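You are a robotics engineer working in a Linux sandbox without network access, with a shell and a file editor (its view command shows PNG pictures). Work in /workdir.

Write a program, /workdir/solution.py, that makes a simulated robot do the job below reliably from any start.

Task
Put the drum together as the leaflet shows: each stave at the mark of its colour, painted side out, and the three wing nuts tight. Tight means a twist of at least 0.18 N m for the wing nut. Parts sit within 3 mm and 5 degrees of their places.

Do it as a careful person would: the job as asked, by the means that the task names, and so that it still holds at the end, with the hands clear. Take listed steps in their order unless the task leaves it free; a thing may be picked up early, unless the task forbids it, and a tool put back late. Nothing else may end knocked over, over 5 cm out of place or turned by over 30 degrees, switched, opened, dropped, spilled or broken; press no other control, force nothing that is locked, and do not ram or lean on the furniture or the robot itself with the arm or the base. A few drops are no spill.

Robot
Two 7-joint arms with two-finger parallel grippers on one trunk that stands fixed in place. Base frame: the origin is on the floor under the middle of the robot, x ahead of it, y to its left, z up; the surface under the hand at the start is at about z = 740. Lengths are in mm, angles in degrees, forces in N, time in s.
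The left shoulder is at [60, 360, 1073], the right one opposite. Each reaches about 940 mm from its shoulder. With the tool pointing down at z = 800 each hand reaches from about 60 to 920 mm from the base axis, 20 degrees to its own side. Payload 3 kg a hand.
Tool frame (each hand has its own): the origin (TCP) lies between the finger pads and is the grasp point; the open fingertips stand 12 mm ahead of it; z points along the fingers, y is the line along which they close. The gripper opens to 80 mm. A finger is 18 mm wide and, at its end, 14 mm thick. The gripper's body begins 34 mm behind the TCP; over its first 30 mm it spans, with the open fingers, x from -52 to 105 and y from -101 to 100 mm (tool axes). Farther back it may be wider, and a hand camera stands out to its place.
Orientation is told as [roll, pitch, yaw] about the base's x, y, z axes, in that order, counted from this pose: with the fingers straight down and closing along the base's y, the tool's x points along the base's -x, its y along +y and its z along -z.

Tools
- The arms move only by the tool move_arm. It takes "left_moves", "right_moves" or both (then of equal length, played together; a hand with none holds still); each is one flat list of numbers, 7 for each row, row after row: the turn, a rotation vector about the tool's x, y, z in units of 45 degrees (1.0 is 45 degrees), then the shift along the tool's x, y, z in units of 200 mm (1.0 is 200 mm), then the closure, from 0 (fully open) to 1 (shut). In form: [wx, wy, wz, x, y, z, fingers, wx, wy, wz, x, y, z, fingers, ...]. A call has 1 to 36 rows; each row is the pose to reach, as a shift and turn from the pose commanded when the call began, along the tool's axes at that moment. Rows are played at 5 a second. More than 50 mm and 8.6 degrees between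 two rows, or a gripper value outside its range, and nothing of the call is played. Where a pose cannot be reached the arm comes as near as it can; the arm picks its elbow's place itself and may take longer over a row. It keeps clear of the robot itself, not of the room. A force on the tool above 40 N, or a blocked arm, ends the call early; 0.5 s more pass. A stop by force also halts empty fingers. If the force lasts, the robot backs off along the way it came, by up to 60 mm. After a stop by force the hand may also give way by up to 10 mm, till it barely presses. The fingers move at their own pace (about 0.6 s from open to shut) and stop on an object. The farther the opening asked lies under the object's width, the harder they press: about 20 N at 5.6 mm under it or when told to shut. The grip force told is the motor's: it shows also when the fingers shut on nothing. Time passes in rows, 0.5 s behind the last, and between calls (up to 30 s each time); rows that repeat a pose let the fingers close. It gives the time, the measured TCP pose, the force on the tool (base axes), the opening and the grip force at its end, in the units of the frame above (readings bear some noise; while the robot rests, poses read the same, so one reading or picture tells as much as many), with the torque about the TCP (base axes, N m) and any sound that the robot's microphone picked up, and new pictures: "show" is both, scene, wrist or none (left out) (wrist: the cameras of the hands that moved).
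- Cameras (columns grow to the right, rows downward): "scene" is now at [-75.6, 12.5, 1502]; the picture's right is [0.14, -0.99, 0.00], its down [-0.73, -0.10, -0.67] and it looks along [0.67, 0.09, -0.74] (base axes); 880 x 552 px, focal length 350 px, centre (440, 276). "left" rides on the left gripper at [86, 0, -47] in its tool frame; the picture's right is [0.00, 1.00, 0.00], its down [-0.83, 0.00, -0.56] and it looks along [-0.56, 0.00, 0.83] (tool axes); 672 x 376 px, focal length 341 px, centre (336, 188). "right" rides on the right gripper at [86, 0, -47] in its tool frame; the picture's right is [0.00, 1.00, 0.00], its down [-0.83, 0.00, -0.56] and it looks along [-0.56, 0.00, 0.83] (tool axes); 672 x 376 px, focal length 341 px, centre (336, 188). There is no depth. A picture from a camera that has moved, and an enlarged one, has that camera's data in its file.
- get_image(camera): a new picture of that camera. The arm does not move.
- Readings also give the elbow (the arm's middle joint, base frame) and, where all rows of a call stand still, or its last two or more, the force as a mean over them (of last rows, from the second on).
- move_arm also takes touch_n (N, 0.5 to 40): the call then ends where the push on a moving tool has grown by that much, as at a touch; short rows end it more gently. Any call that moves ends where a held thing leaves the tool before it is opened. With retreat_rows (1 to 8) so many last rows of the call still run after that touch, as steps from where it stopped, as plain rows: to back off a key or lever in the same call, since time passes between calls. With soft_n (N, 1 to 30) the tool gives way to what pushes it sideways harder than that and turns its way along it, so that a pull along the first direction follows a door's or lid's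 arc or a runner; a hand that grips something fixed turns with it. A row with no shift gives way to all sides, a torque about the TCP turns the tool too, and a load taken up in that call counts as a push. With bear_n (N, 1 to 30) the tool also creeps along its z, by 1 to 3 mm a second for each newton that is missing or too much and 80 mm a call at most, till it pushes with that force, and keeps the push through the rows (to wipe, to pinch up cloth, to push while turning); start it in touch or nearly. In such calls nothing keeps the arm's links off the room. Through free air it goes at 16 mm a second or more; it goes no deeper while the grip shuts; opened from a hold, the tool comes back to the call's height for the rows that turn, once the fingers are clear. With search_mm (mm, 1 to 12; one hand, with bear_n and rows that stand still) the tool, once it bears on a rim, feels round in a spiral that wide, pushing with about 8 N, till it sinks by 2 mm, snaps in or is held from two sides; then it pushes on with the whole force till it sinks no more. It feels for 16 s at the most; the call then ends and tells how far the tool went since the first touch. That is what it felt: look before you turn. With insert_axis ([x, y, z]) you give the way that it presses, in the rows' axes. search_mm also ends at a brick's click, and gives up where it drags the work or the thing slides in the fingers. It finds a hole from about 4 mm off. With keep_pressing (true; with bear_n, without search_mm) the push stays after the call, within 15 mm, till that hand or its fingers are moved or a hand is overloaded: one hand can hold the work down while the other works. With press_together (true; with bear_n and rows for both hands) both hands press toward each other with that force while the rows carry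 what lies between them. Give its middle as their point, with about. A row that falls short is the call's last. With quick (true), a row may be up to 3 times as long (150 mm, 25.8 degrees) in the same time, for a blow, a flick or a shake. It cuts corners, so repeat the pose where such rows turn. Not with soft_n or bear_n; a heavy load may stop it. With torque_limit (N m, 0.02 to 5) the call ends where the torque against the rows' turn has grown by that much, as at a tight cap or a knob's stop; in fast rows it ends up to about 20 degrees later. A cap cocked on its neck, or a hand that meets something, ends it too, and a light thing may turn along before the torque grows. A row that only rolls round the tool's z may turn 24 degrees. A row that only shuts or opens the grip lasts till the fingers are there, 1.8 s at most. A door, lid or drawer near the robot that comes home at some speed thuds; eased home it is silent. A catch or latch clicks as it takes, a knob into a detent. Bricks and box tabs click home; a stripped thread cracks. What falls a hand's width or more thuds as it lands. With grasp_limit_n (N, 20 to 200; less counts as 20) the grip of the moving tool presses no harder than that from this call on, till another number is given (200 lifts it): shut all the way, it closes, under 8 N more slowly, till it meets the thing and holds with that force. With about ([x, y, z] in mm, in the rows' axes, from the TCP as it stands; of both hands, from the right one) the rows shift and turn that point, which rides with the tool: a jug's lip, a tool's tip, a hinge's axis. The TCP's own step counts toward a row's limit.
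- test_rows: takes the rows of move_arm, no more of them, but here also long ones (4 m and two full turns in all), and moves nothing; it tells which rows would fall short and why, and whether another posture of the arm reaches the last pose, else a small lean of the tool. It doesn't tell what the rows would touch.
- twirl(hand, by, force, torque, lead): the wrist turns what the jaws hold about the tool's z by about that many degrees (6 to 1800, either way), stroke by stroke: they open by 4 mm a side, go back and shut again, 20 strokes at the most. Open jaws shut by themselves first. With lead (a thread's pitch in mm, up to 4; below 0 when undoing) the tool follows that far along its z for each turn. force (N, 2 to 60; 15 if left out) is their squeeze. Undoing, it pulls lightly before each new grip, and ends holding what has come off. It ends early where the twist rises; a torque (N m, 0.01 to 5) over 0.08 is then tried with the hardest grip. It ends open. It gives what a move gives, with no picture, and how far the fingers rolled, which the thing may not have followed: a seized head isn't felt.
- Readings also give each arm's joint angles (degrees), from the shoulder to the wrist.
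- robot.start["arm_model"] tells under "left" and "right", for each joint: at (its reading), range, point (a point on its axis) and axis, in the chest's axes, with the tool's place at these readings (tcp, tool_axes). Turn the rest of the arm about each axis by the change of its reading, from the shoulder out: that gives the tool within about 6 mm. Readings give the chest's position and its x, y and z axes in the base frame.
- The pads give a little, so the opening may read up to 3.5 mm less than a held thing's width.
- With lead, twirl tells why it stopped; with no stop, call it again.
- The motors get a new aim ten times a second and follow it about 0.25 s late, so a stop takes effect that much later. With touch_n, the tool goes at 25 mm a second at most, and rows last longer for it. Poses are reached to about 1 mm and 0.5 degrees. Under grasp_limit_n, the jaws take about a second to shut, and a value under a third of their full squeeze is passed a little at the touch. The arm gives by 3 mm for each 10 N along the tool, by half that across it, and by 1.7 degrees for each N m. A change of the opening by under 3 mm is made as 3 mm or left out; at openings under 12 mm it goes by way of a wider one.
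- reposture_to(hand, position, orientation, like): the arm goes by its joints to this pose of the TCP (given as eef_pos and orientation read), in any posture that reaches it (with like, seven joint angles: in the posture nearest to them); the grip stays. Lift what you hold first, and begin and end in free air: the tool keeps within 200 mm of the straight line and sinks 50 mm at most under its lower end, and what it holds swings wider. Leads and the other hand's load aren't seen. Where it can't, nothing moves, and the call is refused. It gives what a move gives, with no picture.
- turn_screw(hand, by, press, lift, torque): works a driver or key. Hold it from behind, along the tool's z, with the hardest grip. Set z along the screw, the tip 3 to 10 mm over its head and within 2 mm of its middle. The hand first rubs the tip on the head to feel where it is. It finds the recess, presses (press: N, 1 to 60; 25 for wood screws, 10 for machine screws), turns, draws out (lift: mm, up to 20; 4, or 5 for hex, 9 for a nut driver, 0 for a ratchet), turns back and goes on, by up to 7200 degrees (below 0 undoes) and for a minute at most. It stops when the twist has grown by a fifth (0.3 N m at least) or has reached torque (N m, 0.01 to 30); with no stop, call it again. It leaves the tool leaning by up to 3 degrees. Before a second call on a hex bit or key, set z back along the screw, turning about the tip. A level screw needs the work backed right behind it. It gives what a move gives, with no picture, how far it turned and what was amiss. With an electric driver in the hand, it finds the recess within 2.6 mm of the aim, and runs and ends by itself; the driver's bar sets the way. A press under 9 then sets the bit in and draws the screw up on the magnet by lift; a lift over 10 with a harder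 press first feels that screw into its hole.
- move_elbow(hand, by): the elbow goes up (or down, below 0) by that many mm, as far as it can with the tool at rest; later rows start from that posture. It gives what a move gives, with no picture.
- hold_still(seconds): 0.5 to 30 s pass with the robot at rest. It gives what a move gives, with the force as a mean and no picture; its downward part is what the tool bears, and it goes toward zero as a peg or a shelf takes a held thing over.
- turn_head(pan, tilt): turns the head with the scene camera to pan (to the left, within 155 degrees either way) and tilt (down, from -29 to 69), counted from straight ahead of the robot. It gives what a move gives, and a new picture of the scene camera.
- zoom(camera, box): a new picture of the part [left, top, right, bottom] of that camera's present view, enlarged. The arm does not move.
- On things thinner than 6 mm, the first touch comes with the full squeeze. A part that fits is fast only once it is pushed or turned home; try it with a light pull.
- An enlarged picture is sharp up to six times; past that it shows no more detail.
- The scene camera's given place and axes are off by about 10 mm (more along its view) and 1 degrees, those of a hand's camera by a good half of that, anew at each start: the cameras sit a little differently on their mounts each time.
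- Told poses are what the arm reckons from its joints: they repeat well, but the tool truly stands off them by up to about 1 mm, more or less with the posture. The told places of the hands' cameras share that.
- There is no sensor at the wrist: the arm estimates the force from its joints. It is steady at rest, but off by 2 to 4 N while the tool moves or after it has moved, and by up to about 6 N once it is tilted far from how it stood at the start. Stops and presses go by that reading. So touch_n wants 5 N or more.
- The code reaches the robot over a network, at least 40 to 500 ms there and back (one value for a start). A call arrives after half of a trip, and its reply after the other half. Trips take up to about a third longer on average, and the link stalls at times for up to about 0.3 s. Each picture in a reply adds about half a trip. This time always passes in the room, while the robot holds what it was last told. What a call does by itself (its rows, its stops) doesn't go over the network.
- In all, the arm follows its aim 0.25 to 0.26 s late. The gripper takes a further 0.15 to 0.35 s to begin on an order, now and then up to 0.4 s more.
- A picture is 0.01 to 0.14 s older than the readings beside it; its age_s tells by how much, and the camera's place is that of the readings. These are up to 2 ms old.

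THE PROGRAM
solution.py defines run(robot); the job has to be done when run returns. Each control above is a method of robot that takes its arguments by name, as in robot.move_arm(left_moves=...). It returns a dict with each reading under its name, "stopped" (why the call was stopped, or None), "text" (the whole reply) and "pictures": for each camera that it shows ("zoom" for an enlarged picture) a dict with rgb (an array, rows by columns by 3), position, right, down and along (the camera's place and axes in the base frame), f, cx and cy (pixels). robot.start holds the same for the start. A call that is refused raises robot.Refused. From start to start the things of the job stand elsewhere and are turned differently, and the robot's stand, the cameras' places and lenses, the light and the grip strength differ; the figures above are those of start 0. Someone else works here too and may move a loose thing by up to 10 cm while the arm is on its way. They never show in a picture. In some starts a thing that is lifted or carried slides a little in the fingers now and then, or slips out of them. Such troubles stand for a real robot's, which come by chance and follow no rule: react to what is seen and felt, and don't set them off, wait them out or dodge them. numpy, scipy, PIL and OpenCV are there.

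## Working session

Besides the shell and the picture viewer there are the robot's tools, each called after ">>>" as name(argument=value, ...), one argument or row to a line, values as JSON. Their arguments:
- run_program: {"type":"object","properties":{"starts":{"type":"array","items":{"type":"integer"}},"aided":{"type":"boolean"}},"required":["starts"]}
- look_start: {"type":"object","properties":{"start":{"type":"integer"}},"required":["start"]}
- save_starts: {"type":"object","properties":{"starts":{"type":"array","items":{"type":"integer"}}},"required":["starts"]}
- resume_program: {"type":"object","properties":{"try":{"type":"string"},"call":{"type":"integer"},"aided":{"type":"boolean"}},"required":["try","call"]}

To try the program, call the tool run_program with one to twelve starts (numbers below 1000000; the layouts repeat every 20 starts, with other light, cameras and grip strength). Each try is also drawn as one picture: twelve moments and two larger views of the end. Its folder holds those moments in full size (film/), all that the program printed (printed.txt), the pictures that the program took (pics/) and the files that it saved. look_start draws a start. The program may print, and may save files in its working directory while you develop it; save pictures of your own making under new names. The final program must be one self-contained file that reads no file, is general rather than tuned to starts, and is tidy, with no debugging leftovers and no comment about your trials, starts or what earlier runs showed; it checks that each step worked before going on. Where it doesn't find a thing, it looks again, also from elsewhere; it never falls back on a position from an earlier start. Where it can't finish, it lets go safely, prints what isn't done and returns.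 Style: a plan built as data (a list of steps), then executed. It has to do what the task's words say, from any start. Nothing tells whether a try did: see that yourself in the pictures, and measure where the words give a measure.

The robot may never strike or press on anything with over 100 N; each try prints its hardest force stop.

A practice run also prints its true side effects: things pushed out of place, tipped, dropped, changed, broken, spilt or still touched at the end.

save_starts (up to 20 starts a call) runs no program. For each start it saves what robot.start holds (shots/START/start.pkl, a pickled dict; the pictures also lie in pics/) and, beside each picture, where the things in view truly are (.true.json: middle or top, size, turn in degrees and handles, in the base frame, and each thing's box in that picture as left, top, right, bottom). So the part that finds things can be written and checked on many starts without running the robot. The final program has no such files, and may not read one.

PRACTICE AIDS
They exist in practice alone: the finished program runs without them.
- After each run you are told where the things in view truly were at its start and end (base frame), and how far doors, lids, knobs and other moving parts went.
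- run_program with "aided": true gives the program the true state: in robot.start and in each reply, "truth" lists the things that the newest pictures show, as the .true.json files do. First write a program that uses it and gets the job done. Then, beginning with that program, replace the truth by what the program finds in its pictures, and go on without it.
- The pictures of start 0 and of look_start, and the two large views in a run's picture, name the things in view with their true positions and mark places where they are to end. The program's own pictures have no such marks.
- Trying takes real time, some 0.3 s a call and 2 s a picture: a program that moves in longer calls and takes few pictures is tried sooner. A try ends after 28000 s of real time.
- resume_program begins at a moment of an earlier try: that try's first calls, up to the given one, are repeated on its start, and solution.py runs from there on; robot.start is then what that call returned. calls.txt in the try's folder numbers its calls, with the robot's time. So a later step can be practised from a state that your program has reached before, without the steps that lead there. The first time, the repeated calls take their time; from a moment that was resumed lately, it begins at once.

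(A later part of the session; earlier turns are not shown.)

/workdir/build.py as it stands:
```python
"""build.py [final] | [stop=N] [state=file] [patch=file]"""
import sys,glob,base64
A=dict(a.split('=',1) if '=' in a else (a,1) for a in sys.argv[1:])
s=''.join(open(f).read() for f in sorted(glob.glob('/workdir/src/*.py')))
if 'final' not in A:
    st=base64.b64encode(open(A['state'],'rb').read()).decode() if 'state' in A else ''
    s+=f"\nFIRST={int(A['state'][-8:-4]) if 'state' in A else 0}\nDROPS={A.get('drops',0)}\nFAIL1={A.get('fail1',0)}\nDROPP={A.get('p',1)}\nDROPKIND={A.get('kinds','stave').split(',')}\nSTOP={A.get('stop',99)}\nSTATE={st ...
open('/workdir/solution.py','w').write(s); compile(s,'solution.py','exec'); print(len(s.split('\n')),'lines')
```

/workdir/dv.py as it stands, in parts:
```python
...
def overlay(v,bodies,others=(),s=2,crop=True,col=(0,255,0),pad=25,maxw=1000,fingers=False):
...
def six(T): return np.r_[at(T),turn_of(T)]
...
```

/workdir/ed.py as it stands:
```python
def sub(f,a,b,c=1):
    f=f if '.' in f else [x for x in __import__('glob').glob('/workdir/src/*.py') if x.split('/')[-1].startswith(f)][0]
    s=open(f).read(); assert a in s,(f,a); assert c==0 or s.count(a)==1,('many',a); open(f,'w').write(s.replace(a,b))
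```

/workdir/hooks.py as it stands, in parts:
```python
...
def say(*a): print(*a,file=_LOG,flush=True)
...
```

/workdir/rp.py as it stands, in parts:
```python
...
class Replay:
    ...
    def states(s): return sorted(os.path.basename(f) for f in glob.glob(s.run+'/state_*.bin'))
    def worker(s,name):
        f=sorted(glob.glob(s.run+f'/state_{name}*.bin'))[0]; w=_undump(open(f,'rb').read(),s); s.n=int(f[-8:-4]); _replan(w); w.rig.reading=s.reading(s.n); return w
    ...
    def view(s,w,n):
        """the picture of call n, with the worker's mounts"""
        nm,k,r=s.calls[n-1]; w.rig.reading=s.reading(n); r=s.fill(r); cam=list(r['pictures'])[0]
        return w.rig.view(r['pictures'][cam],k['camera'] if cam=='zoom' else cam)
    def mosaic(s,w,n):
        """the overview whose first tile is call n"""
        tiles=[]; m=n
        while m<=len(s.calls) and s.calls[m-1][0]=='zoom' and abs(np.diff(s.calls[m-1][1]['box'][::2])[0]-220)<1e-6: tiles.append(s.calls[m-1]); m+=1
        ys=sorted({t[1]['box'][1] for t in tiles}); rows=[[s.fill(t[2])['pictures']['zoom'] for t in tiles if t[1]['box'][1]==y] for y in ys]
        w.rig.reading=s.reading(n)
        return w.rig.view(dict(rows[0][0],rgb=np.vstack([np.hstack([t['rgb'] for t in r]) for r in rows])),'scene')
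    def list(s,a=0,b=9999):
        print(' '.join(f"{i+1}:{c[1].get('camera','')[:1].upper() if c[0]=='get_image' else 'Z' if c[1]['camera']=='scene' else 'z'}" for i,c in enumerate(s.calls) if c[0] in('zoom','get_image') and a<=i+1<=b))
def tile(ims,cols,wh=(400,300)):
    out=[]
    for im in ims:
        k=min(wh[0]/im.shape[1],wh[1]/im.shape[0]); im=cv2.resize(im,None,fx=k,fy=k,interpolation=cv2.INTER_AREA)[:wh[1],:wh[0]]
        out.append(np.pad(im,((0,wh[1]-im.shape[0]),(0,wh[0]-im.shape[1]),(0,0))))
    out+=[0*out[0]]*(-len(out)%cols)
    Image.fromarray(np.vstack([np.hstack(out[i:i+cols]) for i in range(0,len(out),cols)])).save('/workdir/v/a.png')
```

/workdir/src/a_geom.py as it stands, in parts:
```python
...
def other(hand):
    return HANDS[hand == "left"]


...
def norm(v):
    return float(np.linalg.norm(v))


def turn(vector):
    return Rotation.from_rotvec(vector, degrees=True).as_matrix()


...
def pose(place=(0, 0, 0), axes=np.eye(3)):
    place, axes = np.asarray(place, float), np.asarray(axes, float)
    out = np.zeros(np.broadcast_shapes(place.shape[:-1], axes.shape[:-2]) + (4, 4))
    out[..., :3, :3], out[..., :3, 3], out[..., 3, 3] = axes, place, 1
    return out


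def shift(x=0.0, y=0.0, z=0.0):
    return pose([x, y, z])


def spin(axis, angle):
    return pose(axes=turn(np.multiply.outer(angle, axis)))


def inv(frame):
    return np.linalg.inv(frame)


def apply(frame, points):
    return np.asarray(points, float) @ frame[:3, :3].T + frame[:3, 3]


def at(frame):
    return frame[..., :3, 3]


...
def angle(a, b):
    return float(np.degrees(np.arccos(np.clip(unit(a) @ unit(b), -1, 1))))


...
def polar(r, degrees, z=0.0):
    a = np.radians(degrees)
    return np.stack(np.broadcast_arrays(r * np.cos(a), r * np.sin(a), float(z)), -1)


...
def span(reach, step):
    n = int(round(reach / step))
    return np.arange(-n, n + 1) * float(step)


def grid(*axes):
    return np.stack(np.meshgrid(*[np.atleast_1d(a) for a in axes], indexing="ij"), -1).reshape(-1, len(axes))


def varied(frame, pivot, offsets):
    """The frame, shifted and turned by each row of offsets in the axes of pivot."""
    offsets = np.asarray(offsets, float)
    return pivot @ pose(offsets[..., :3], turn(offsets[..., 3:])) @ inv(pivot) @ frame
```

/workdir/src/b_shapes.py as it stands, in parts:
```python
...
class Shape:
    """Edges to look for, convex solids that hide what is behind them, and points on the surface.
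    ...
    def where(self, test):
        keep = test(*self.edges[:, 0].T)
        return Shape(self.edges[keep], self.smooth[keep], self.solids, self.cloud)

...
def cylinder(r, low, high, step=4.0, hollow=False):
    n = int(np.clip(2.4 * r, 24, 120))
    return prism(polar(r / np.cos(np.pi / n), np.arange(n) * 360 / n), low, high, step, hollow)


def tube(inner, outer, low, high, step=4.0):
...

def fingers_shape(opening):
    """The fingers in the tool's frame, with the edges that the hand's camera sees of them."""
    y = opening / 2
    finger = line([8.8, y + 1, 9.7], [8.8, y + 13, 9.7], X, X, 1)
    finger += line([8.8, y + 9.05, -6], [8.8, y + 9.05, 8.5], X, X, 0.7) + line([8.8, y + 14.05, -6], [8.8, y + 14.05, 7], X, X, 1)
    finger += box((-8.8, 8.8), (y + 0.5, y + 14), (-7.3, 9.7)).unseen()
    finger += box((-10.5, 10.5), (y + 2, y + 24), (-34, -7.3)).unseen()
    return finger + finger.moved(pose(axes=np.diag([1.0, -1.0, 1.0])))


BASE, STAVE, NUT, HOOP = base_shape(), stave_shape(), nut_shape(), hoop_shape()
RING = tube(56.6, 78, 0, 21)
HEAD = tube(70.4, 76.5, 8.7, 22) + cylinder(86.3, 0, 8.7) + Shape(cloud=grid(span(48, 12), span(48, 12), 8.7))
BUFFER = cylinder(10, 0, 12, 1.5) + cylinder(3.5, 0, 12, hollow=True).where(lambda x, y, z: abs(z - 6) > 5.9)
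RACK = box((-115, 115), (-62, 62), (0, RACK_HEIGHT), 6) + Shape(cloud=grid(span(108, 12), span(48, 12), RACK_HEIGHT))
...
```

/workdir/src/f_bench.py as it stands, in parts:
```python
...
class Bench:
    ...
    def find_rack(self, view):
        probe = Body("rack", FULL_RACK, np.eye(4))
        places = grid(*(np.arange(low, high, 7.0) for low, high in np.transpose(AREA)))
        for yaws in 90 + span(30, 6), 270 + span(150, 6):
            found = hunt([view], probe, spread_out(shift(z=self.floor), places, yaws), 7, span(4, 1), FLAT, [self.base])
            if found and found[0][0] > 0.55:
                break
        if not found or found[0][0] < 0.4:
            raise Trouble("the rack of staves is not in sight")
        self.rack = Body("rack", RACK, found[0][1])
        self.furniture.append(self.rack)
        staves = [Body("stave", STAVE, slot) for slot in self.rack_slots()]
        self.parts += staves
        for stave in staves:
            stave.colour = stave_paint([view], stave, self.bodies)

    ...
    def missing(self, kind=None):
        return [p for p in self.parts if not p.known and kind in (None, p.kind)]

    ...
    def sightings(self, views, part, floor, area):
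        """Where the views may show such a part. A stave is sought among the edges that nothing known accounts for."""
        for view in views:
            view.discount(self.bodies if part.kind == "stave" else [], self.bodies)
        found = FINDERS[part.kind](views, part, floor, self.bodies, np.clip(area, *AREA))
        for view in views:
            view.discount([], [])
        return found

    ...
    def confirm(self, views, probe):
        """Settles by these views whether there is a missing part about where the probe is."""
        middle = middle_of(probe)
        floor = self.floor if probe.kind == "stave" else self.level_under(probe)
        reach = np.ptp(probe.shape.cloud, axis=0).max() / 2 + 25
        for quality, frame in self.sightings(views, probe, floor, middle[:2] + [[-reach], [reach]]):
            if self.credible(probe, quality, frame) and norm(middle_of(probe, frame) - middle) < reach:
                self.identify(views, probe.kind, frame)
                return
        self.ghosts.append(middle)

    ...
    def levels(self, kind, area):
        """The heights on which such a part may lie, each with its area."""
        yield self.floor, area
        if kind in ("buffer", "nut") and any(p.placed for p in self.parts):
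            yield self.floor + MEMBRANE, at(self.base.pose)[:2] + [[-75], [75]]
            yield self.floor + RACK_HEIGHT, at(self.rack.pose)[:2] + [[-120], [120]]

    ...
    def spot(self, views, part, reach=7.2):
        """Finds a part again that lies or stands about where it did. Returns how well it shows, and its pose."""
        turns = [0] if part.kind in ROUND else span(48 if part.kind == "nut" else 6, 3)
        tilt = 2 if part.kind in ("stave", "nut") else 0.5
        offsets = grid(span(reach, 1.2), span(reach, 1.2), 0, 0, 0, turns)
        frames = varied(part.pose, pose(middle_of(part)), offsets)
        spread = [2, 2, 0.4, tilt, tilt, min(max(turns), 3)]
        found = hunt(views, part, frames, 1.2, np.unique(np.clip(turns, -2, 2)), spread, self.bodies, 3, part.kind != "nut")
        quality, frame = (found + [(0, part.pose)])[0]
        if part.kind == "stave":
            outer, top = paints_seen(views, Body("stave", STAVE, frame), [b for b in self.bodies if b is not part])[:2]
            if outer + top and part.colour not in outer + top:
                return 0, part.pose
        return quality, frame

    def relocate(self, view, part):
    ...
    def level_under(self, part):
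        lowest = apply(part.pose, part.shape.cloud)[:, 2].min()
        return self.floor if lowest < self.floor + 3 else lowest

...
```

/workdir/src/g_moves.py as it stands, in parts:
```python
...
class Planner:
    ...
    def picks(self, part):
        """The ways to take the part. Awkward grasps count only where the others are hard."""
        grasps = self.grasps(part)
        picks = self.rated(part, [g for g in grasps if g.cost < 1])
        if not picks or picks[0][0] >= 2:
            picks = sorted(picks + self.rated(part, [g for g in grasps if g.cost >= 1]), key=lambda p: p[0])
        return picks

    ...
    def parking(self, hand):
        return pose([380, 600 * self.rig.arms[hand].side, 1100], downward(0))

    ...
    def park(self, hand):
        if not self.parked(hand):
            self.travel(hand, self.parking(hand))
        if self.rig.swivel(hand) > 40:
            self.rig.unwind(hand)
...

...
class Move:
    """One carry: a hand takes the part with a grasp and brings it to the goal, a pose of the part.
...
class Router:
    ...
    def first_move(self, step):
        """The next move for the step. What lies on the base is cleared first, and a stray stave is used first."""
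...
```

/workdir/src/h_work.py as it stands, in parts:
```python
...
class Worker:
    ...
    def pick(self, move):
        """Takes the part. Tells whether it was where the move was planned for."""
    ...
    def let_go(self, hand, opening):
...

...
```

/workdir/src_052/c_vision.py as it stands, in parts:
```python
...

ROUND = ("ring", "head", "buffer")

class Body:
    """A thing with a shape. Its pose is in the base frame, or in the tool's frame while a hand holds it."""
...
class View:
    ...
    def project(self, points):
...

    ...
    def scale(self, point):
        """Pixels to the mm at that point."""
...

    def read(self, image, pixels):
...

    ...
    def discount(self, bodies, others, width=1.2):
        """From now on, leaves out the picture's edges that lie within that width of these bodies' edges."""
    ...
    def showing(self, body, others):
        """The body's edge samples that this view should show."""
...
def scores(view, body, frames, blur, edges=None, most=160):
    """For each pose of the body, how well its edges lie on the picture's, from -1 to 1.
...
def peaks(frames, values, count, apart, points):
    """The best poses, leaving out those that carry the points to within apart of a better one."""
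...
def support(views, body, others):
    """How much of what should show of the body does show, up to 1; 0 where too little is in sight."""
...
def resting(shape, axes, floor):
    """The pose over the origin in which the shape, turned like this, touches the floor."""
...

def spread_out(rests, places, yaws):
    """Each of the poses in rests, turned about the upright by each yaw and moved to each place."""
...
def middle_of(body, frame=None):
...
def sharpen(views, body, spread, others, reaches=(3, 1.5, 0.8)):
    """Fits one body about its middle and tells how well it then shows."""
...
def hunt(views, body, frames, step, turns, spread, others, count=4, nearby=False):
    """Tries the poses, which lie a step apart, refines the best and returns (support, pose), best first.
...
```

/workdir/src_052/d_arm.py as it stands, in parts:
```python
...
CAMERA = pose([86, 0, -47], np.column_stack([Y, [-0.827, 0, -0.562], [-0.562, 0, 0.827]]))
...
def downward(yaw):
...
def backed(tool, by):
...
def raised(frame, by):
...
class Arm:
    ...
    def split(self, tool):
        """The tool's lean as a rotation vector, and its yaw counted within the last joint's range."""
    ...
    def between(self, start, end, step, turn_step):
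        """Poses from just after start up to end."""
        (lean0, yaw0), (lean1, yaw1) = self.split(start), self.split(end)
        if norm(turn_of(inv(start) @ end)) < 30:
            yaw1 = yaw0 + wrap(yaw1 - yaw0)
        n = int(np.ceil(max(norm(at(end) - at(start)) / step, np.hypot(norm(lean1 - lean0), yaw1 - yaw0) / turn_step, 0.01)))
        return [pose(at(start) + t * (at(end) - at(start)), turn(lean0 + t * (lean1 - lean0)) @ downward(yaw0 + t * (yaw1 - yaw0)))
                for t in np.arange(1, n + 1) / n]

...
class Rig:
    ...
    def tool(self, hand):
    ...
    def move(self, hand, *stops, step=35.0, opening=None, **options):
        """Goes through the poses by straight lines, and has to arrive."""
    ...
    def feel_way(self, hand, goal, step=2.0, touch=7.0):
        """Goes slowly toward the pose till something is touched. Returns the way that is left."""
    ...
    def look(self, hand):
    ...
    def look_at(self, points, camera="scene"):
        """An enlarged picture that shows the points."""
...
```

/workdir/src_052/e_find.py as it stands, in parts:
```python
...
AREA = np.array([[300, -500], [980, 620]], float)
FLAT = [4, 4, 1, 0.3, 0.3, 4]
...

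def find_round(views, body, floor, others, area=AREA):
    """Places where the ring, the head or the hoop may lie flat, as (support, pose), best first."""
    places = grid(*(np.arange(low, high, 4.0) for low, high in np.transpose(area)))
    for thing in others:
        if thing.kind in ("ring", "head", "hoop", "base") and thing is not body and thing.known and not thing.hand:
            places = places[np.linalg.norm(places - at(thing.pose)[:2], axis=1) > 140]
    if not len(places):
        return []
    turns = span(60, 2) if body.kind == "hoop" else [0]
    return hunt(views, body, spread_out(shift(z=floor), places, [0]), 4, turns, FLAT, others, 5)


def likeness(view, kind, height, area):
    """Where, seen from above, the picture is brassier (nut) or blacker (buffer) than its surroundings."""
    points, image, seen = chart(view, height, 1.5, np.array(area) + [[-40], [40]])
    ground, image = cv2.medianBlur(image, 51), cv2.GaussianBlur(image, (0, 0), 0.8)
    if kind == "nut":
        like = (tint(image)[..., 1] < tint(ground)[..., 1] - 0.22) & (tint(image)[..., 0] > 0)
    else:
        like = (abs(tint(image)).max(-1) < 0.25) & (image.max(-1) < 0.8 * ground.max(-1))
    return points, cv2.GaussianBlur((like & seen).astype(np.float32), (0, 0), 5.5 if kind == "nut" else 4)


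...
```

View /workdir/v/a.png

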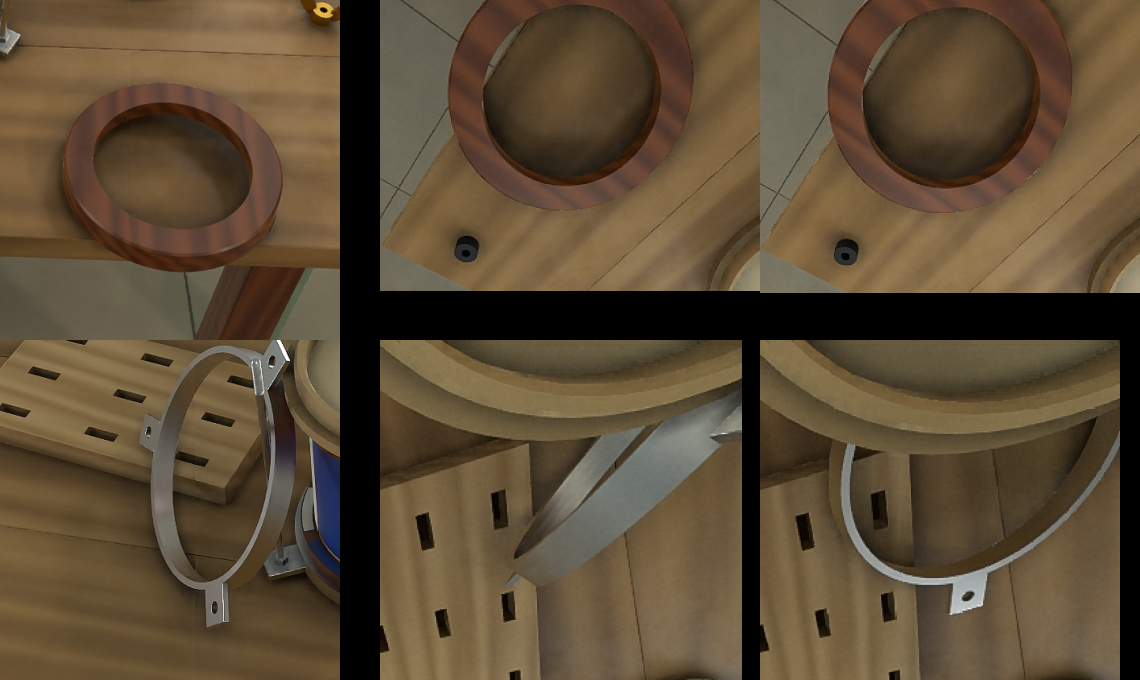

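```bash
cd /workdir && f() { grep -n -B$3 "$2" runs/052_start$1/log.txt | cut -c1-175 | sed 's/  */ /g'| head -$4; echo; }; f 146 "blue stave does not sit" 7 8; f 146 "head does not sit" 3 9; grep -A12 "hoop slipped" runs/052_start146/log.txt | grep -i "spot head\|review" | cut -c1-150;  grep "spot head" runs/052_start14[0-7]/log.txt | cut -c14-110 | sed 's/  */ /g' | awk '$4+0<0.5' | head; f 144 "in the way of the fingers" 5 13; f 145 "REFUSED" 4 6
```

```text
191- # 185 l 7 {'touch_n': 7.0} t 328.7 [640.0, 175.5, 891.0] [0.0, 0.8, -69.9] F [-1.0, 0.1, -1.5] M [0.07, -0.09, 0.03] w 10.2 28.4 
192- # 186 l 7 {'touch_n': 9} t 330.7 [640.6, 175.2, 882.7] [0.0, 0.8, -69.9] F [-3.1, -0.1, 4.0] M [0.08, 0.0, 0.01] w 10.2 28.0 
193- # 187 l 2 t 332.3 [640.5, 175.3, 882.7] [0.0, 0.8, -69.9] F [-2.0, -0.9, -2.1] M [0.09, -0.08, 0.01] w 20.2 0.0 
194- # 188 l 5 t 333.9 [640.3, 175.3, 916.6] [0.0, 0.8, -69.9] F [0.5, -0.7, 0.5] M [0.09, 0.03, -0.03] w 20.2 0.1 
195- spot blue stave 0 at [639.83 176.94 886.89] moved [0. 0. 0.] [ 0. -0. 0.] (0.1s)
196- track_base [579.77 155.09 740.45 0.01 0.01 -0.08] sup [0.71, 0.71] scene off [-0.53 -0.06 0.4 0. -0. -0.1 ] (0.2s)
197- spot blue stave 0 at [639.97 176.88 886.84] moved [0. 0. 0.] [-0. 0. -0.] (0.1s)
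198:!! TROUBLE the blue stave does not sit right

364- spot head 0.53 at [575.92 151.06 894.46] moved [-3.38 -4.5 -0.06] [ 0.43 -0.21 -0. ] (0.1s)
365- track_base [579.24 155.09 740.45 -0.01 -0. -0.07] sup [0.72, 0.72] scene off [-0.9 0.06 -0.12 0.03 -0. -0.01] (0.3s)
366- spot head 0.53 at [575.91 151.07 894.44] moved [-3.32 -4.03 -0.01] [ 0.44 -0.22 -0. ] (0.1s)
367:!! TROUBLE the head does not sit right
--
576- spot head 0.54 at [577.05 151.7 894.28] moved [-2.62 -3.85 -0.22] [ 0.67 -0.17 0. ] (0.2s)
577- track_base [579.42 155.37 740.47 -0.01 -0.01 -0.12] sup [0.68, 0.77] scene off [-0.62 0.14 -0.04 0.02 -0.01 0.02] (0.3s)
578- spot head 0.54 at [577.05 151.7 894.27] moved [-2.36 -3.68 -0.2 ] [ 0.68 -0.17 0. ] (0.1s)
579:!! TROUBLE the head does not sit right

  spot head 0.6 at [582.06 150.57 894.87] moved [ 1.98 -4.49  0.39] [-0.08  0.11  0.  ] (0.2s)
t142/log.txt: spot head 0.49 at [ 725.28 -199.61 740.9 ] moved [0.78 0.77 0.27] [-0.21 -0.18 -0
t144/log.txt: spot head 0.49 at [575.83 94.2 894.35] moved [-1.78 -0.91 0.22] [-0.14 0.27 -0
342- # 318 l 4 t 595.0 [442.5, 302.4, 795.9] [0.2, 0.1, -54.3] F [-0.6, 0.7, 1.1] M [-0.02, 0.08, 0.11] w 17.2 0.0 
343- spot hoop 0.7 at [509.97 350. 739.07] moved [-0.19 -0.05 0.03] [-0.89 -0.2 3.59] (0.1s)
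344- # 320 l 2 t 596.7 [446.2, 298.6, 783.9] [0.2, 0.1, -51.1] F [-0.1, 0.7, 0.4] M [-0.09, -0.05, 0.06] w 17.2 0.1 
345- # 321 l 7 {'touch_n': 7.0} t 598.7 [445.7, 297.8, 768.2] [-0.3, 0.0, -50.8] F [-0.1, 0.1, 2.5] M [0.0, 0.05, 0.07] w 17.2 0.1 ["stopped in row 6 (left hand): the force o
346- # 322 l 2 t 599.9 [446.3, 298.4, 796.1] [0.2, -0.2, -50.8] F [-0.3, -0.3, 0.0] M [0.09, -0.12, -0.02] w 17.2 0.0 
347:!! TROUBLE something is in the way of the fingers at the hoop
--
368- # 332 l 17 t 623.6 [515.6, 434.0, 796.1] [0.3, -0.2, -4.2] F [-0.9, -0.6, 0.6] M [0.18, -0.19, 0.03] w 18.5 0.0 
369- spot hoop 0.74 at [510.32 351.34 738.99] moved [-0.34 -0.31 -0.3 ] [ 0.16 -0.49 1.86] (0.1s)
370- # 334 l 2 t 625.3 [513.8, 433.1, 784.2] [-0.2, -0.3, -2.2] F [-0.1, 0.1, 1.2] M [0.07, -0.05, 0.06] w 18.5 0.0 
371- # 335 l 7 {'touch_n': 7.0} t 627.3 [514.2, 433.8, 768.4] [0.0, 0.0, -2.4] F [-0.5, 0.3, 0.5] M [0.06, -0.12, -0.01] w 18.5 0.0 ["stopped in row 6 (left hand): the force 
372- # 336 l 2 t 628.5 [513.5, 433.1, 795.9] [0.0, 0.0, -2.3] F [-0.9, 0.0, 0.0] M [0.05, -0.15, 0.02] w 18.5 0.1 
373:!! TROUBLE something is in the way of the fingers at the hoop

744- # 668 r 2 t 1541.7 [471.8, -228.9, 762.2] [-0.5, 57.1, 105.4] F [-1.6, -1.5, 2.0] M [0.21, -0.04, 0.5] w 10.6 32.3 
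745- # 669 r 2 t 1543.3 [471.9, -228.9, 762.7] [-0.2, 57.6, 105.7] F [-0.6, -1.7, 1.1] M [0.12, 0.02, 0.32] w 41.8 0.0 
746- # 670 r 5 t 1545.1 [462.7, -197.8, 783.3] [-0.2, 57.6, 105.7] F [-1.4, -3.7, -0.7] M [0.34, -0.01, 0.34] w 41.8 0.1 
747- first_move nut [ 462. -227. 752. -18. 115. 10.] 4.95 right grasp [ -10. -0. 13. 124. 1. -130.] ('stage', [469.0, -220.0, 745.0, 21.0, 29.0, -72.0]) (1.0s)
748:# 671 move_arm REFUSED row 5 steps farther than a row can; nothing moved
```

```bash
cd /workdir && cat > t54.py <<'EOF'
from rp import *
ims=[]
R=Replay('052_start146'); w=R.worker('99_0347'); b=w.bench; head=[p for p in b.parts if p.kind=='head'][0]
print([s for s in R.states()][10:16]); import re
L=open(R.run+'/log.txt').read().split('\n'); n=int(re.findall(r'# (\d+)',[l for l in L[:364] if l.startswith('  #')][-1])[0])+1
v=R.view(w,n); print(n,six(head.pose),six(b.base.pose))
seat=b.base.pose@shift(z=154); head.pose=seat; print('at seat',support([v],head,b.bodies),sharpen([v],head,[2,2,.4,.5,.5,0],b.bodies,(1.5,.8)),six(head.pose))
head.pose=seat; ims+=[v.rgb,overlay(v,[head],b.bodies,crop=False)]
R=Replay('052_start144'); w=R.worker('11'); b=w.bench; hoop=[p for p in b.parts if p.kind=='hoop'][0]; print(six(hoop.pose))
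for n in 319,333:
    v=R.view(w,n); q,f=b.spot([v],hoop); print(q,six(f)); old=hoop.pose; hoop.pose=f; ims.append(overlay(v,[hoop],b.bodies,crop=False)); hoop.pose=old
tile(ims,2,(600,340))
EOF
python t54.py | cut -c1-200; grep "hoop" runs/052_start144/log.txt | cut -c1-150 | sed 's/  */ /g' | head -20
```

```text
['state_09_0279.bin', 'state_09_0386.bin', 'state_10_0303.bin', 'state_10_0421.bin', 'state_11_0340.bin', 'state_11_0497.bin']
325 [580.14 155.04 894.47   0.    -0.   -45.  ] [580.14 155.04 740.47  -0.    -0.    -0.  ]
at seat 0.4037693387739886 0.5215082637599258 [579.35 155.34 894.46  -0.09   0.32  -0.  ]
[509.69 351.03 740.05   0.03   0.07 -25.47]
  spot hoop 0.83 at [509.99 350.04 739.14] moved [ 0.3  -0.99 -0.91] [-0.84 -0.31 -0.21] (0.1s)
0.8301866319444444 [509.99 350.04 739.14  -0.73  -0.42 -25.68]
  spot hoop 0.8 at [510.01 351.28 739.38] moved [ 0.32  0.25 -0.67] [-0.25 -0.11  0.12] (0.1s)
0.801136182702106 [510.01 351.28 739.38  -0.19  -0.09 -25.35]
 sightings hoop 1 area [640. 60.] [(0.79, [510.0, 351.0, 749.0]), (0.42, [703.0, -111.0, 748.0]), (0.36, [708.0, -104.0, 748.0]), (0.36, [705.0, -11
 identify hoop [509.73 351.05 740.05 0.03 0.07 -25.47] z [ 0. -0. 1.] y [0.43 0.9 0. ] (0.0s)
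 find_missing [('ring', [514.0, -131.0, 739.0, -0.0, -0.0, 1.0]), ('hoop', [510.0, 351.0, 740.0, 0.0, 0.0, -25.0]), ('head', [709.0, -111.0, 740.0, -
 take_stock [10.88 -1.57 10.36 -0.26 0.17 0.23] ['blue', 'red', 'white', 'blue', 'red', 'white', 'blue', 'red', 'white'] [('base', [577.0, 95.0, 74
== step 11 hoop call 302 t 565.5
 first_move hoop [510. 351. 740. 0. 0. -25.] 0.83 left grasp [-80. -21. 19. -0. -0. -75.] seat (0.4s)
 spot hoop 0.75 at [509.27 350.11 739.59] moved [-0.42 -0.92 -0.46] [-0.82 0.48 5.17] (0.1s)
 first_move hoop [509. 350. 740. -0. 0. -20.] 0.83 left grasp [-80. -21. 19. -0. -0. -75.] seat (0.4s)
 spot hoop 0.76 at [509.14 350.07 739.32] moved [-0.13 -0.04 -0.27] [-0.72 0.46 7.87] (0.1s)
 first_move hoop [509. 350. 739. -0. 0. -12.] 0.82 left grasp [-80. -21. 19. -0. -0. -75.] seat (0.4s)
 spot hoop 0.74 at [509.43 349.75 739.2 ] moved [ 0.29 -0.32 -0.11] [-1.03 0.41 5.21] (0.1s)
 first_move hoop [509. 350. 739. -0. 0. -7.] 0.82 left grasp [-80. -21. 19. -0. -0. -75.] seat (0.4s)
 spot hoop 0.74 at [509.49 349.84 739.14] moved [ 0.06 0.08 -0.06] [-0.96 0.4 7.82] (0.1s)
 first_move hoop [509. 350. 739. -0. 0. 1.] 0.81 left grasp [-80. -21. 19. -0. -0. -75.] seat (0.4s)
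 spot hoop 0.74 at [509.67 349.78 739.13] moved [ 0.17 -0.05 -0.01] [-0.98 0.21 8.14] (0.1s)
 first_move hoop [510. 350. 739. 0. -0. 9.] 0.81 left grasp [-80. -21. 19. -0. -0. -75.] seat (0.4s)
 spot hoop 0.75 at [509.83 350.07 739.09] moved [ 0.16 0.28 -0.04] [-0.87 -0.03 6.1 ] (0.1s)
 first_move hoop [510. 350. 739. 0. -0. 15.] 0.81 left grasp [-80. -21. 19. -0. -0. -75.] seat (0.4s)
 spot hoop 0.76 at [510.16 350.04 739.04] moved [ 0.33 -0.02 -0.04] [-0.94 -0.19 5.6 ] (0.1s)
 first_move hoop [510. 350. 739. -0. -0. 20.] 0.82 left grasp [-80. -21. 19. -0. -0. -75.] seat (0.4s)
```

View /workdir/v/a.png

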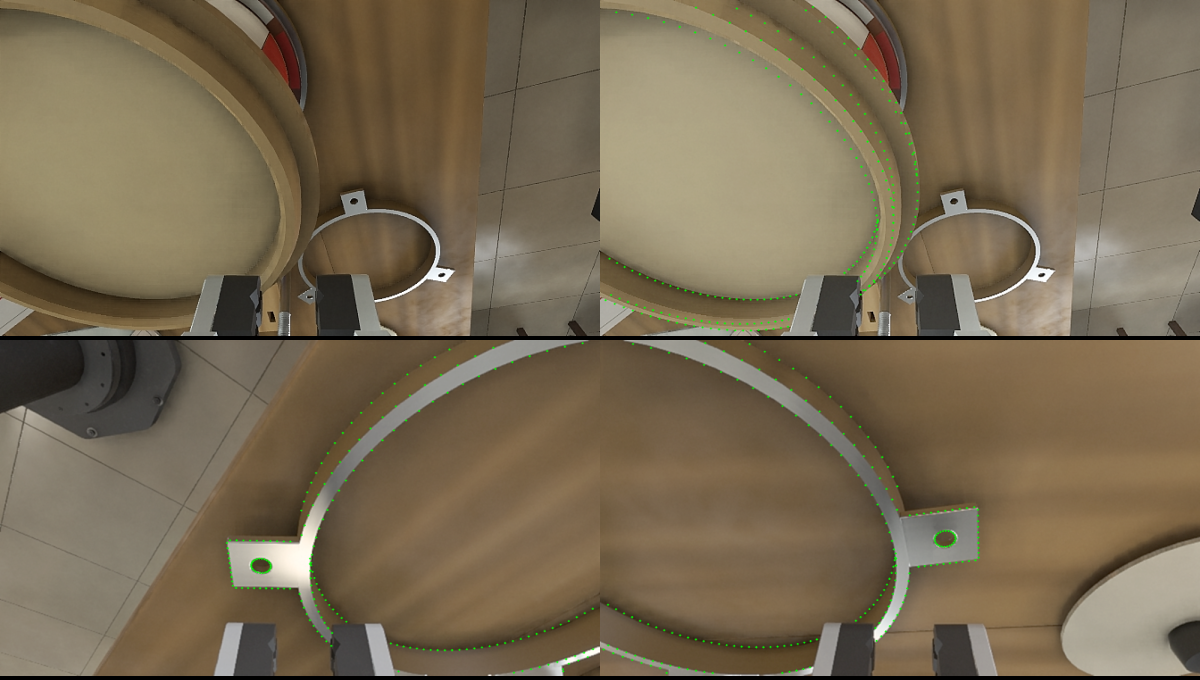

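```bash
cd /workdir && cat > e3.py <<'EOF'
from ed import sub
sub('f_','''        quality, frame = (found + [(0, part.pose)])[0]
        if part.kind == "stave":
''','''        quality, frame = (found + [(0, part.pose)])[0]
        if part.kind in WALLED:
            still = Body(part.kind, part.shape, part.pose, part.hand)
            there = sharpen(views, still, spread, [b for b in self.bodies if b is not part], (1.5, 0.8))
            quality, frame = (there, still.pose) if there > quality - 0.06 else (quality, frame)
        if part.kind == "stave" and not part.placed:
''')
sub('c_','''ROUND = ("ring", "head", "buffer")''','''ROUND, WALLED = ("ring", "head", "buffer"), ("ring", "head", "hoop")''')
sub('d_','''        n = int(np.ceil(max(norm(at(end) - at(start)) / step, np.hypot(norm(lean1 - lean0), yaw1 - yaw0) / turn_step, 0.01)))
''','''        turned = np.hypot(norm(lean1 - lean0), yaw1 - yaw0) * (1 + max(norm(lean0), norm(lean1)) / 240)
        n = int(np.ceil(max(norm(at(end) - at(start)) / step, turned / turn_step, 0.01)))
''')
EOF
python e3.py && python build.py && cat > t55.py <<'EOF'
from rp import *
R=Replay('052_start144'); w=R.worker('11'); b=w.bench; hoop=[p for p in b.parts if p.kind=='hoop'][0]; R.list(302,316)
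for n in [i+1 for i,c in enumerate(R.calls) if c[0]=='get_image' and 302<i<316][:2]:
    v=R.view(w,n); q,f=b.spot([v],hoop)
tile([overlay(R.view(w,304+ (R.calls[303][0]!='get_image')),[hoop],b.bodies,crop=False)],1,(500,280))
EOF
python t55.py | cut -c1-150
cat > p_under.py <<'EOF'
rig,b=w.rig,w.bench
for kind in 'ring','head':
    step=[s for s in w.plan if s.kind==kind][0]; m=w.router.first_move(step)
    while not w.pick(m): m=w.router.first_move(step)
    part=m.part; h=m.hand; back=rig.tool(h)
    rig.move(h,raised(back,250))
    for ax in (Y,):
        for lean in 60,100:
            goal=pose([420,-150,1150],turn(-lean*Y)@downward(0))
            rig.move(h,goal)
            v=rig.look_at(apply(rig.where(part),part.shape.cloud)); say('PIC',kind,rig.robot.n,part.pose.tolist())
    w.planner.park(other(h))
    o=other(h); mid=middle_of(part,rig.where(part)); rig.move(h,pose([470,-60*1,1080],turn(85*X)@downward(0)))
    mid=middle_of(part,rig.where(part)); T=pose([0,0,0],turn(-60*X)@downward(-90)); T=pose(mid-T[:3,:3]@apply(CAMERA,[0,0,240]),T[:3,:3])
    rig.move(o,T); rig.look(o); say('PIC',kind,rig.robot.n,part.pose.tolist())
    rig.move(o,backed(T,60),w.planner.parking(o))
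    rig.move(h,raised(back,250),back,raised(back,-23)); w.let_go(h,40); part.pose=w.origin
raise SystemExit
EOF
ls runs/052_start141/ | grep state_09
```

```text
2587 lines
302:R 305:L 307:L 309:L 311:L 313:L 315:L
  spot hoop 0.75 at [509.39 350.29 739.69] moved [-0.3  -0.74 -0.36] [-0.45 -0.03 -0.09] (0.1s)
  spot hoop 0.68 at [509.27 350.43 739.65] moved [-0.42 -0.6  -0.4 ] [-0.25 -0.15  0.06] (0.1s)
state_09_0262.bin
```

```bash
cd /workdir && cat > p_under.py <<'EOF'
rig,b=w.rig,w.bench
for kind in 'ring','head':
    step=[s for s in w.plan if s.kind==kind][0]; part=[p for p in b.parts if p.kind==kind][0]
    def mv():
        c,h,g=[p for p in w.planner.picks(part) if p[1]=='right'][0]; return Move(c,part,h,g,None,False)
    while not w.pick(mv()): pass
    h,o='right','left'; back=rig.tool(h)
    rig.move(h,raised(back,280))
    rig.move(h,pose([470,-60,1090],turn(80*X)@downward(90)))
    mid=middle_of(part,rig.where(part))
    for a,d in (-60,230),(-25,230):
        T=turn(a*X)@downward(-90); T=pose(mid-T@apply(CAMERA,[0,0,d]),T)
        rig.move(o,T); rig.look(o); say('PIC',kind,rig.robot.n,part.pose.tolist())
    rig.move(o,backed(T,60),w.planner.parking(o))
    rig.move(h,raised(back,280),back); rig.feel_way(h,raised(back,-24)); w.let_go(h,40); part.pose=w.origin
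raise SystemExit
EOF
python build.py state=runs/052_start141/state_09_0262.bin patch=p_under.py
```

```text
2587 lines
```

>>> resume_program(
  try="runs/052_start141",
  call=262,
)

```text
start 141: the program ran to its end; ended at 630 s after 35 calls; force stops 0; side effects: none; picture: runs/053_start141/film.png
truly, at the start (base frame, mm): drum base middle [598.0, 55.0, 840.0], turned -90.0 degrees; red stave middle [635.0, 384.0, 814.0], turned -92.0 degrees; white stave middle [678.0, 305.0, 814.0], turned -92.0 degrees; blue stave middle [721.0, 225.0, 814.0], turned -92.0 degrees; red stave middle [675.0, 227.0, 814.0], turned -92.0 degrees; white stave middle [727.0, 381.0, 814.0], turned -92.0 degrees; blue stave middle [632.0, 306.0, 814.0], turned -92.0 degrees; red stave middle [724.0, 303.0, 814.0], turned -92.0 degrees; white stave middle [629.0, 228.0, 814.0], turned -92.0 degrees; blue stave middle [681.0, 383.0, 814.0], turned -92.0 degrees; bearing ring middle [477.0, -169.0, 750.0], turned 93.0 degrees; drum head middle [675.0, -150.0, 751.0], turned -90.0 degrees; tension hoop middle [483.0, 324.0, 748.0], turned -90.0 degrees; buffer middle [482.0, -291.0, 746.0], turned -161.0 degrees; buffer middle [401.0, -306.0, 746.0], turned -173.0 degrees; buffer middle [523.0, -333.0, 746.0], turned 19.0 degrees
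truly, at the end (base frame, mm): drum base middle [598.0, 55.0, 840.0], turned -90.0 degrees; red stave middle [616.0, 111.0, 820.0], turned 150.0 degrees; white stave middle [534.0, 14.0, 820.0], turned -51.0 degrees; blue stave middle [535.0, 96.0, 820.0], turned -130.0 degrees; red stave middle [616.0, -1.0, 820.0], turned 29.0 degrees; white stave middle [644.0, 33.0, 820.0], turned 70.0 degrees; blue stave middle [572.0, -8.0, 820.0], turned -11.0 degrees; red stave middle [519.0, 55.0, 820.0], turned -90.0 degrees; white stave middle [573.0, 119.0, 820.0], turned -170.0 degrees; blue stave middle [645.0, 77.0, 820.0], turned 110.0 degrees; bearing ring middle [477.0, -169.0, 750.0], turned 93.0 degrees; drum head middle [674.0, -148.0, 751.0], turned -90.0 degrees; tension hoop middle [483.0, 324.0, 748.0], turned -90.0 degrees; buffer middle [482.0, -291.0, 746.0], turned -161.0 degrees; buffer middle [401.0, -306.0, 746.0], turned -173.0 degrees; buffer middle [523.0, -333.0, 746.0], turned 19.0 degrees
```

```bash
cd /workdir && cat > t56.py <<'EOF'
from rp import *
import re,ast
R=Replay('053_start141'); w=Replay('052_start141').worker('09'); b=w.bench; ims=[]; V=[]
for l in open(R.run+'/log.txt'):
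    if l.startswith('PIC'):
        _,kind,n,rest=l.split(' ',3); v=R.view(w,int(n)); part=Body(kind,{'ring':RING,'head':HEAD}[kind],np.array(ast.literal_eval(rest)),'right'); V.append((v,part))
        p=v.project(middle_of(part,v.tools['right']@part.pose)).astype(int); ims.append(cv2.resize(v.rgb[max(p[1]-150,0):p[1]+150,p[0]-150:p[0]+150],None,fx=2,fy=2,interpolation=cv2.INTER_CUBIC))
if __name__=='__main__': tile(ims,2,(500,420))
EOF
python t56.py
```

```text
(no output)
```

View /workdir/v/a.png

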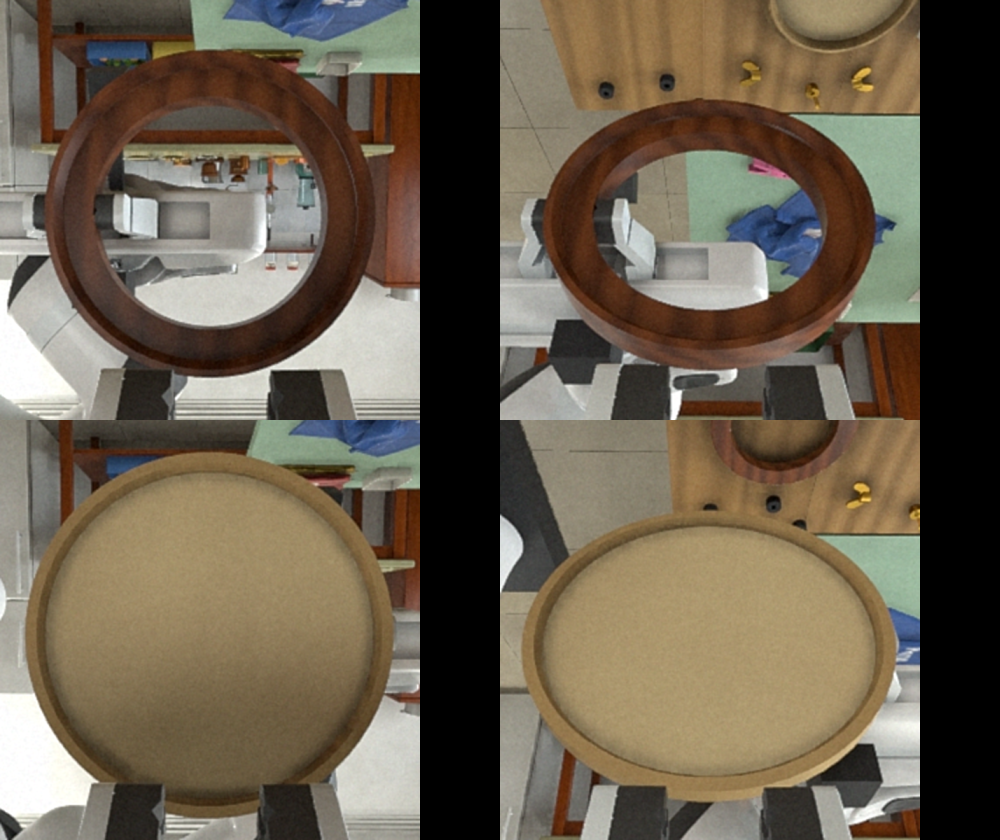

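```bash
cd /workdir && cat > t57.py <<'EOF'
exec(open('t56.py').read().replace("if __name__","if 0 and __name__"))
ims=[]
for k,kind in (0,'ring'),(2,'head'):
    vs=[V[k][0],V[k+1][0]]; part=V[k][1]
    part.shape=tube(56.6,78,6.4,21)+cylinder(78,0,6.4).where(lambda x,y,z:z<0.1)+Shape() if kind=='ring' else HEAD
    part.shape.solids=part.shape.solids[:24] if kind=='ring' else part.shape.solids
    print(kind,sharpen(vs,part,[3,3,3,2,2,2],[]),six(part.pose))
    out=[]
    for r in np.arange(54,88,0.5):
        for z in np.arange(-1,12,0.5):
            P=polar(r,np.arange(0,360,3),z); T=polar(1,np.arange(0,360,3)+90); E=np.stack([P,T,0*P,0*P],1)
            out.append((min(scores(v,part,part.pose[None],0.3,E)[0] for v in vs),r,z))
    out.sort(reverse=True); kept=[]
    for q,r,z in out:
        if all(np.hypot(r-a,z-c)>2 for _,a,c in kept): kept.append((round(q,2),r,z))
        if len(kept)>6: break
    print(kept)
EOF
python t57.py
```

```text
ring 0.5150947975758028 [  -0.82  -67.11   20.81  128.09 -126.44   -0.2 ]
[(0.72, 77.5, -0.5), (0.67, 57.0, 7.0), (0.62, 78.0, 1.5), (0.45, 71.0, 7.5), (0.44, 56.5, 9.0), (0.39, 73.0, 10.0), (0.39, 74.5, -1.0)]
head 0.6973998965197847 [  -0.43   74.52   22.76   46.66 -173.54    0.87]
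[(0.69, 79.0, 7.0), (0.67, 78.0, 4.5), (0.62, 86.5, 0.0), (0.54, 81.0, 0.5), (0.45, 77.5, 2.5), (0.44, 80.5, 9.0), (0.43, 84.5, 10.5)]
```

```bash
cd /workdir && cat > e4.py <<'EOF'
from ed import sub
import re
sub('b_','''def fingers_shape(opening):''','''def skirt(mouth, inner, outer):
    """The low wall under the ring and under the head, which narrows from its mouth upward."""
    return tube(mouth, outer, 0, 7).where(lambda x, y, z: z < 6.9) + cylinder(inner, 0, 7, hollow=True).where(lambda x, y, z: z > 6.9)


def fingers_shape(opening):''')
sub('b_','''RING = tube(56.6, 78, 0, 21)
HEAD = tube(70.4, 76.5, 8.7, 22) + cylinder(86.3, 0, 8.7) + Shape(cloud=grid(span(48, 12), span(48, 12), 8.7))
''','''RING = tube(56.6, 78, 7, 21).where(lambda x, y, z: (z > 7.1) | (np.hypot(x, y) < 60)) + skirt(74.5, 71, 78)
HEAD = tube(70.4, 76.5, 8.7, 22) + cylinder(86.3, 7, 8.7).where(lambda x, y, z: z > 7.1) + skirt(81, 79, 86.3) \\
    + Shape(cloud=grid(span(48, 12), span(48, 12), 8.7))
''')
s=open('src/e_find.py').read()
a=s.index('def find_round'); b=s.index('def likeness')
s=s[:a]+'''def lattice(area, step):
    return grid(*(np.arange(low, high, step) for low, high in np.transpose(area)))


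def find_round(views, body, floor, others, area=AREA):
    """Poses of the ring, the head or the hoop, as (support, pose), best first. One view finds it only where it lies flat."""
    places, others = lattice(area, 4.0), [b for b in others if b is not body]
    for thing in others:
        if thing.kind in WALLED + ("base",) and not thing.hand:
            places = places[np.linalg.norm(places - at(thing.pose)[:2], axis=1) > 140]
    turns = span(60, 2) if body.kind == "hoop" else [0]
    found = hunt(views, body, spread_out(shift(z=floor), places, [0]), 4, turns, FLAT, others, 5) if len(places) else []
    if len(views) > 1:
        starts = [frame for _, frame in found[:1]]
        if not found or found[0][0] < 0.6:
            starts += tilted_rounds(views, body, floor, others, area)
        found = [either_way_up(views, body, frame, others) for frame in starts]
    return sorted(found, key=lambda f: -f[0])


def without_ears(body, frame):
    return Body(body.kind, body.shape.where(lambda x, y, z: np.hypot(x, y) < 87), frame)


def tilted_rounds(views, body, floor, others, area, step=8.0):
    """The likeliest poses of a round part at any tilt, with its lowest point on the table or set down on what is known."""
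    wall, places, corner = without_ears(body, body.pose), lattice(area, step), area[0] - 120
    relief = np.full(np.int32((area[1] + 120 - corner) / step) + 2, floor)
    points = np.concatenate([apply(b.pose, b.shape.cloud) for b in others if b.kind != "leaflet" and not b.hand])
    np.maximum.at(relief, tuple(np.clip(np.int32((points[:, :2] - corner) / step), 0, np.array(relief.shape) - 1).T), points[:, 2])
    rim = Shape(cloud=np.concatenate([polar(80, span(180, 12), z) for z in (0, 20)]))
    frames, values = [], []
    for tilt in range(0, 181 if body.kind == "head" else 91, 10):
        for way in np.linspace(0, 360, max(round(36 * np.sin(np.radians(tilt))), 1), endpoint=False):
            rest = resting(rim, turn(tilt * polar(1, way)), floor)
            under = apply(rest, rim.cloud)
            cells = np.int32((places[:, None] + under[:, :2] - corner) / step)
            rise = np.partition(relief[cells[..., 0], cells[..., 1]] - under[:, 2], -3)[:, -3]
            tries = pose(np.vstack([np.column_stack([places, 0 * rise]), np.column_stack([places, rise])[rise > 6]])) @ rest
            merit = sum(scores(view, wall, tries, 4.5, most=48) for view in views)
            best = np.argsort(-merit)[:20]
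            frames.append(tries[best])
            values.append(merit[best])
    around = grid(*[span(4, 4)] * 3, span(4, 4), span(4, 4), span(4, 4))
    frames = np.concatenate(frames)[np.argsort(-np.concatenate(values))[:400]]
    frames = np.concatenate([varied(f, pose(middle_of(body, f)), around) for f in peaks(frames, np.arange(len(frames), 0, -1), 40, 10, rim.cloud[::9])])
    return peaks(frames, sum(scores(view, wall, frames, 2.0, most=120) for view in views), 6, 14, [[0, 0, 10], [0, 0, 70]])


def either_way_up(views, body, frame, others):
    """Fits a round part that is about in that pose, or upside down in it. Returns the best (support, pose)."""
    found, middle = [], shift(z=body.shape.cloud.mean(0)[2])
    for over in 0, 180:
        wall = without_ears(body, frame @ middle @ spin(X, over) @ inv(middle))
        sharpen(views, wall, [4, 4, 4, 5, 5, 5], others, (6, 3, 1.5))
        turned = wall.pose @ spin(Z, span(60, 1.5) if body.kind == "hoop" else [0])
        whole = Body(body.kind, body.shape, turned[sum(scores(view, body, turned, 1.5, most=500) for view in views).argmax()])
        quality = sharpen(views, whole, [2, 2, 2, 2, 2, 2], others, (2, 1, 0.8))
        found.append((quality * min(sum(len(view.showing(whole, others)) for view in views) / 300, 1), whole.pose))
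    return max(found, key=lambda f: f[0])


'''+s[b:]
open('src/e_find.py','w').write(s)
sub('f_','''        places = grid(*(np.arange(low, high, 7.0) for low, high in np.transpose(AREA)))
''','''        places = lattice(AREA, 7.0)
''')
sub('f_','''        """Where the views may show such a part. A stave is sought among the edges that nothing known accounts for."""
        for view in views:
            view.discount(self.bodies if part.kind == "stave" else [], self.bodies)
''','''        """Where the views may show such a part. A large one is sought among the edges that nothing known accounts for."""
        for view in views:
            view.discount(self.bodies if part.kind not in SMALL and len(views) > 1 else [], self.bodies)
''')
sub('c_','''ROUND, WALLED = ("ring", "head", "buffer"), ("ring", "head", "hoop")''','''ROUND, WALLED, SMALL = ("ring", "head", "buffer"), ("ring", "head", "hoop"), ("buffer", "nut")''')
sub('f_','''        floor = self.floor if probe.kind == "stave" else self.level_under(probe)
''','''        floor = self.level_under(probe) if probe.kind in SMALL else self.floor
''')
sub('f_','''if kind in ("buffer", "nut") and any''','''if kind in SMALL and any''')
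EOF
python e4.py && python build.py && cat > t58.py <<'EOF'
from rp import *
import sys,time
def case(run,st,show=True):
    R=Replay(run); w=R.worker(st); n=R.n; b=w.bench
    z0=[i+1 for i,x in enumerate(R.calls) if x[0]=='zoom' and i+1>n][0]
    zs=[i+1 for i,x in enumerate(R.calls) if x[0] in('get_image',) and i+1>z0][:2]
    vs=[R.mosaic(w,z0)]+[R.view(w,z) for z in zs]; part=b.missing()[0]; ims=[]
    t=time.time(); f=b.sightings(vs,part,b.floor,at(b.base.pose)[:2]+[[-240],[240]]); print([(round(q,2),round(angle(p[:3,2],Z))) for q,p in f])
    pr=Body(part.kind,part.shape,f[0][1])
    for v in vs:
        im=overlay(v,[pr],b.bodies,crop=False); k=im.shape[1]/v.rgb.shape[1]; c=middle_of(pr); x,y=(v.project(c)*k).astype(int); r=int(125*v.scale(c)*k); im=im[max(y-r,0):max(y+r,9),max(x-r,0):max(x+r,9)]; ims.append(im if im.size else np.zeros((9,9,3),np.uint8))
    return ims
if __name__=='__main__':
    tile(sum([case(*a.split(':')) for a in sys.argv[1:]],[]),3 if len(sys.argv)<4 else 6,(330,290) if len(sys.argv)<4 else (210,190))
EOF
python t58.py 052_start143:99_0374 052_start146:99_0347 | cut -c1-220
```

```text
2643 lines
  sightings ring 3 area [630.   5.] [(0.48, [454.0, -202.0, 748.0]), (0.41, [816.0, -155.0, 803.0]), (0.33, [806.0, -120.0, 790.0]), (0.23, [809.0, -137.0, 805.0])] (21.1s)
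[(0.48, 4), (0.41, 39), (0.33, 144), (0.23, 40), (0.23, 141), (0.22, 141), (0.19, 139)]
  sightings hoop 3 area [580. 155.] [(0.45, [767.0, 76.0, 799.0]), (0.43, [762.0, 60.0, 801.0]), (0.39, [763.0, -19.0, 793.0]), (0.38, [760.0, 45.0, 801.0])] (20.7s)
[(0.45, 137), (0.43, 137), (0.39, 139), (0.38, 137), (0.35, 141), (0.33, 137), (0.1, 1)]
```

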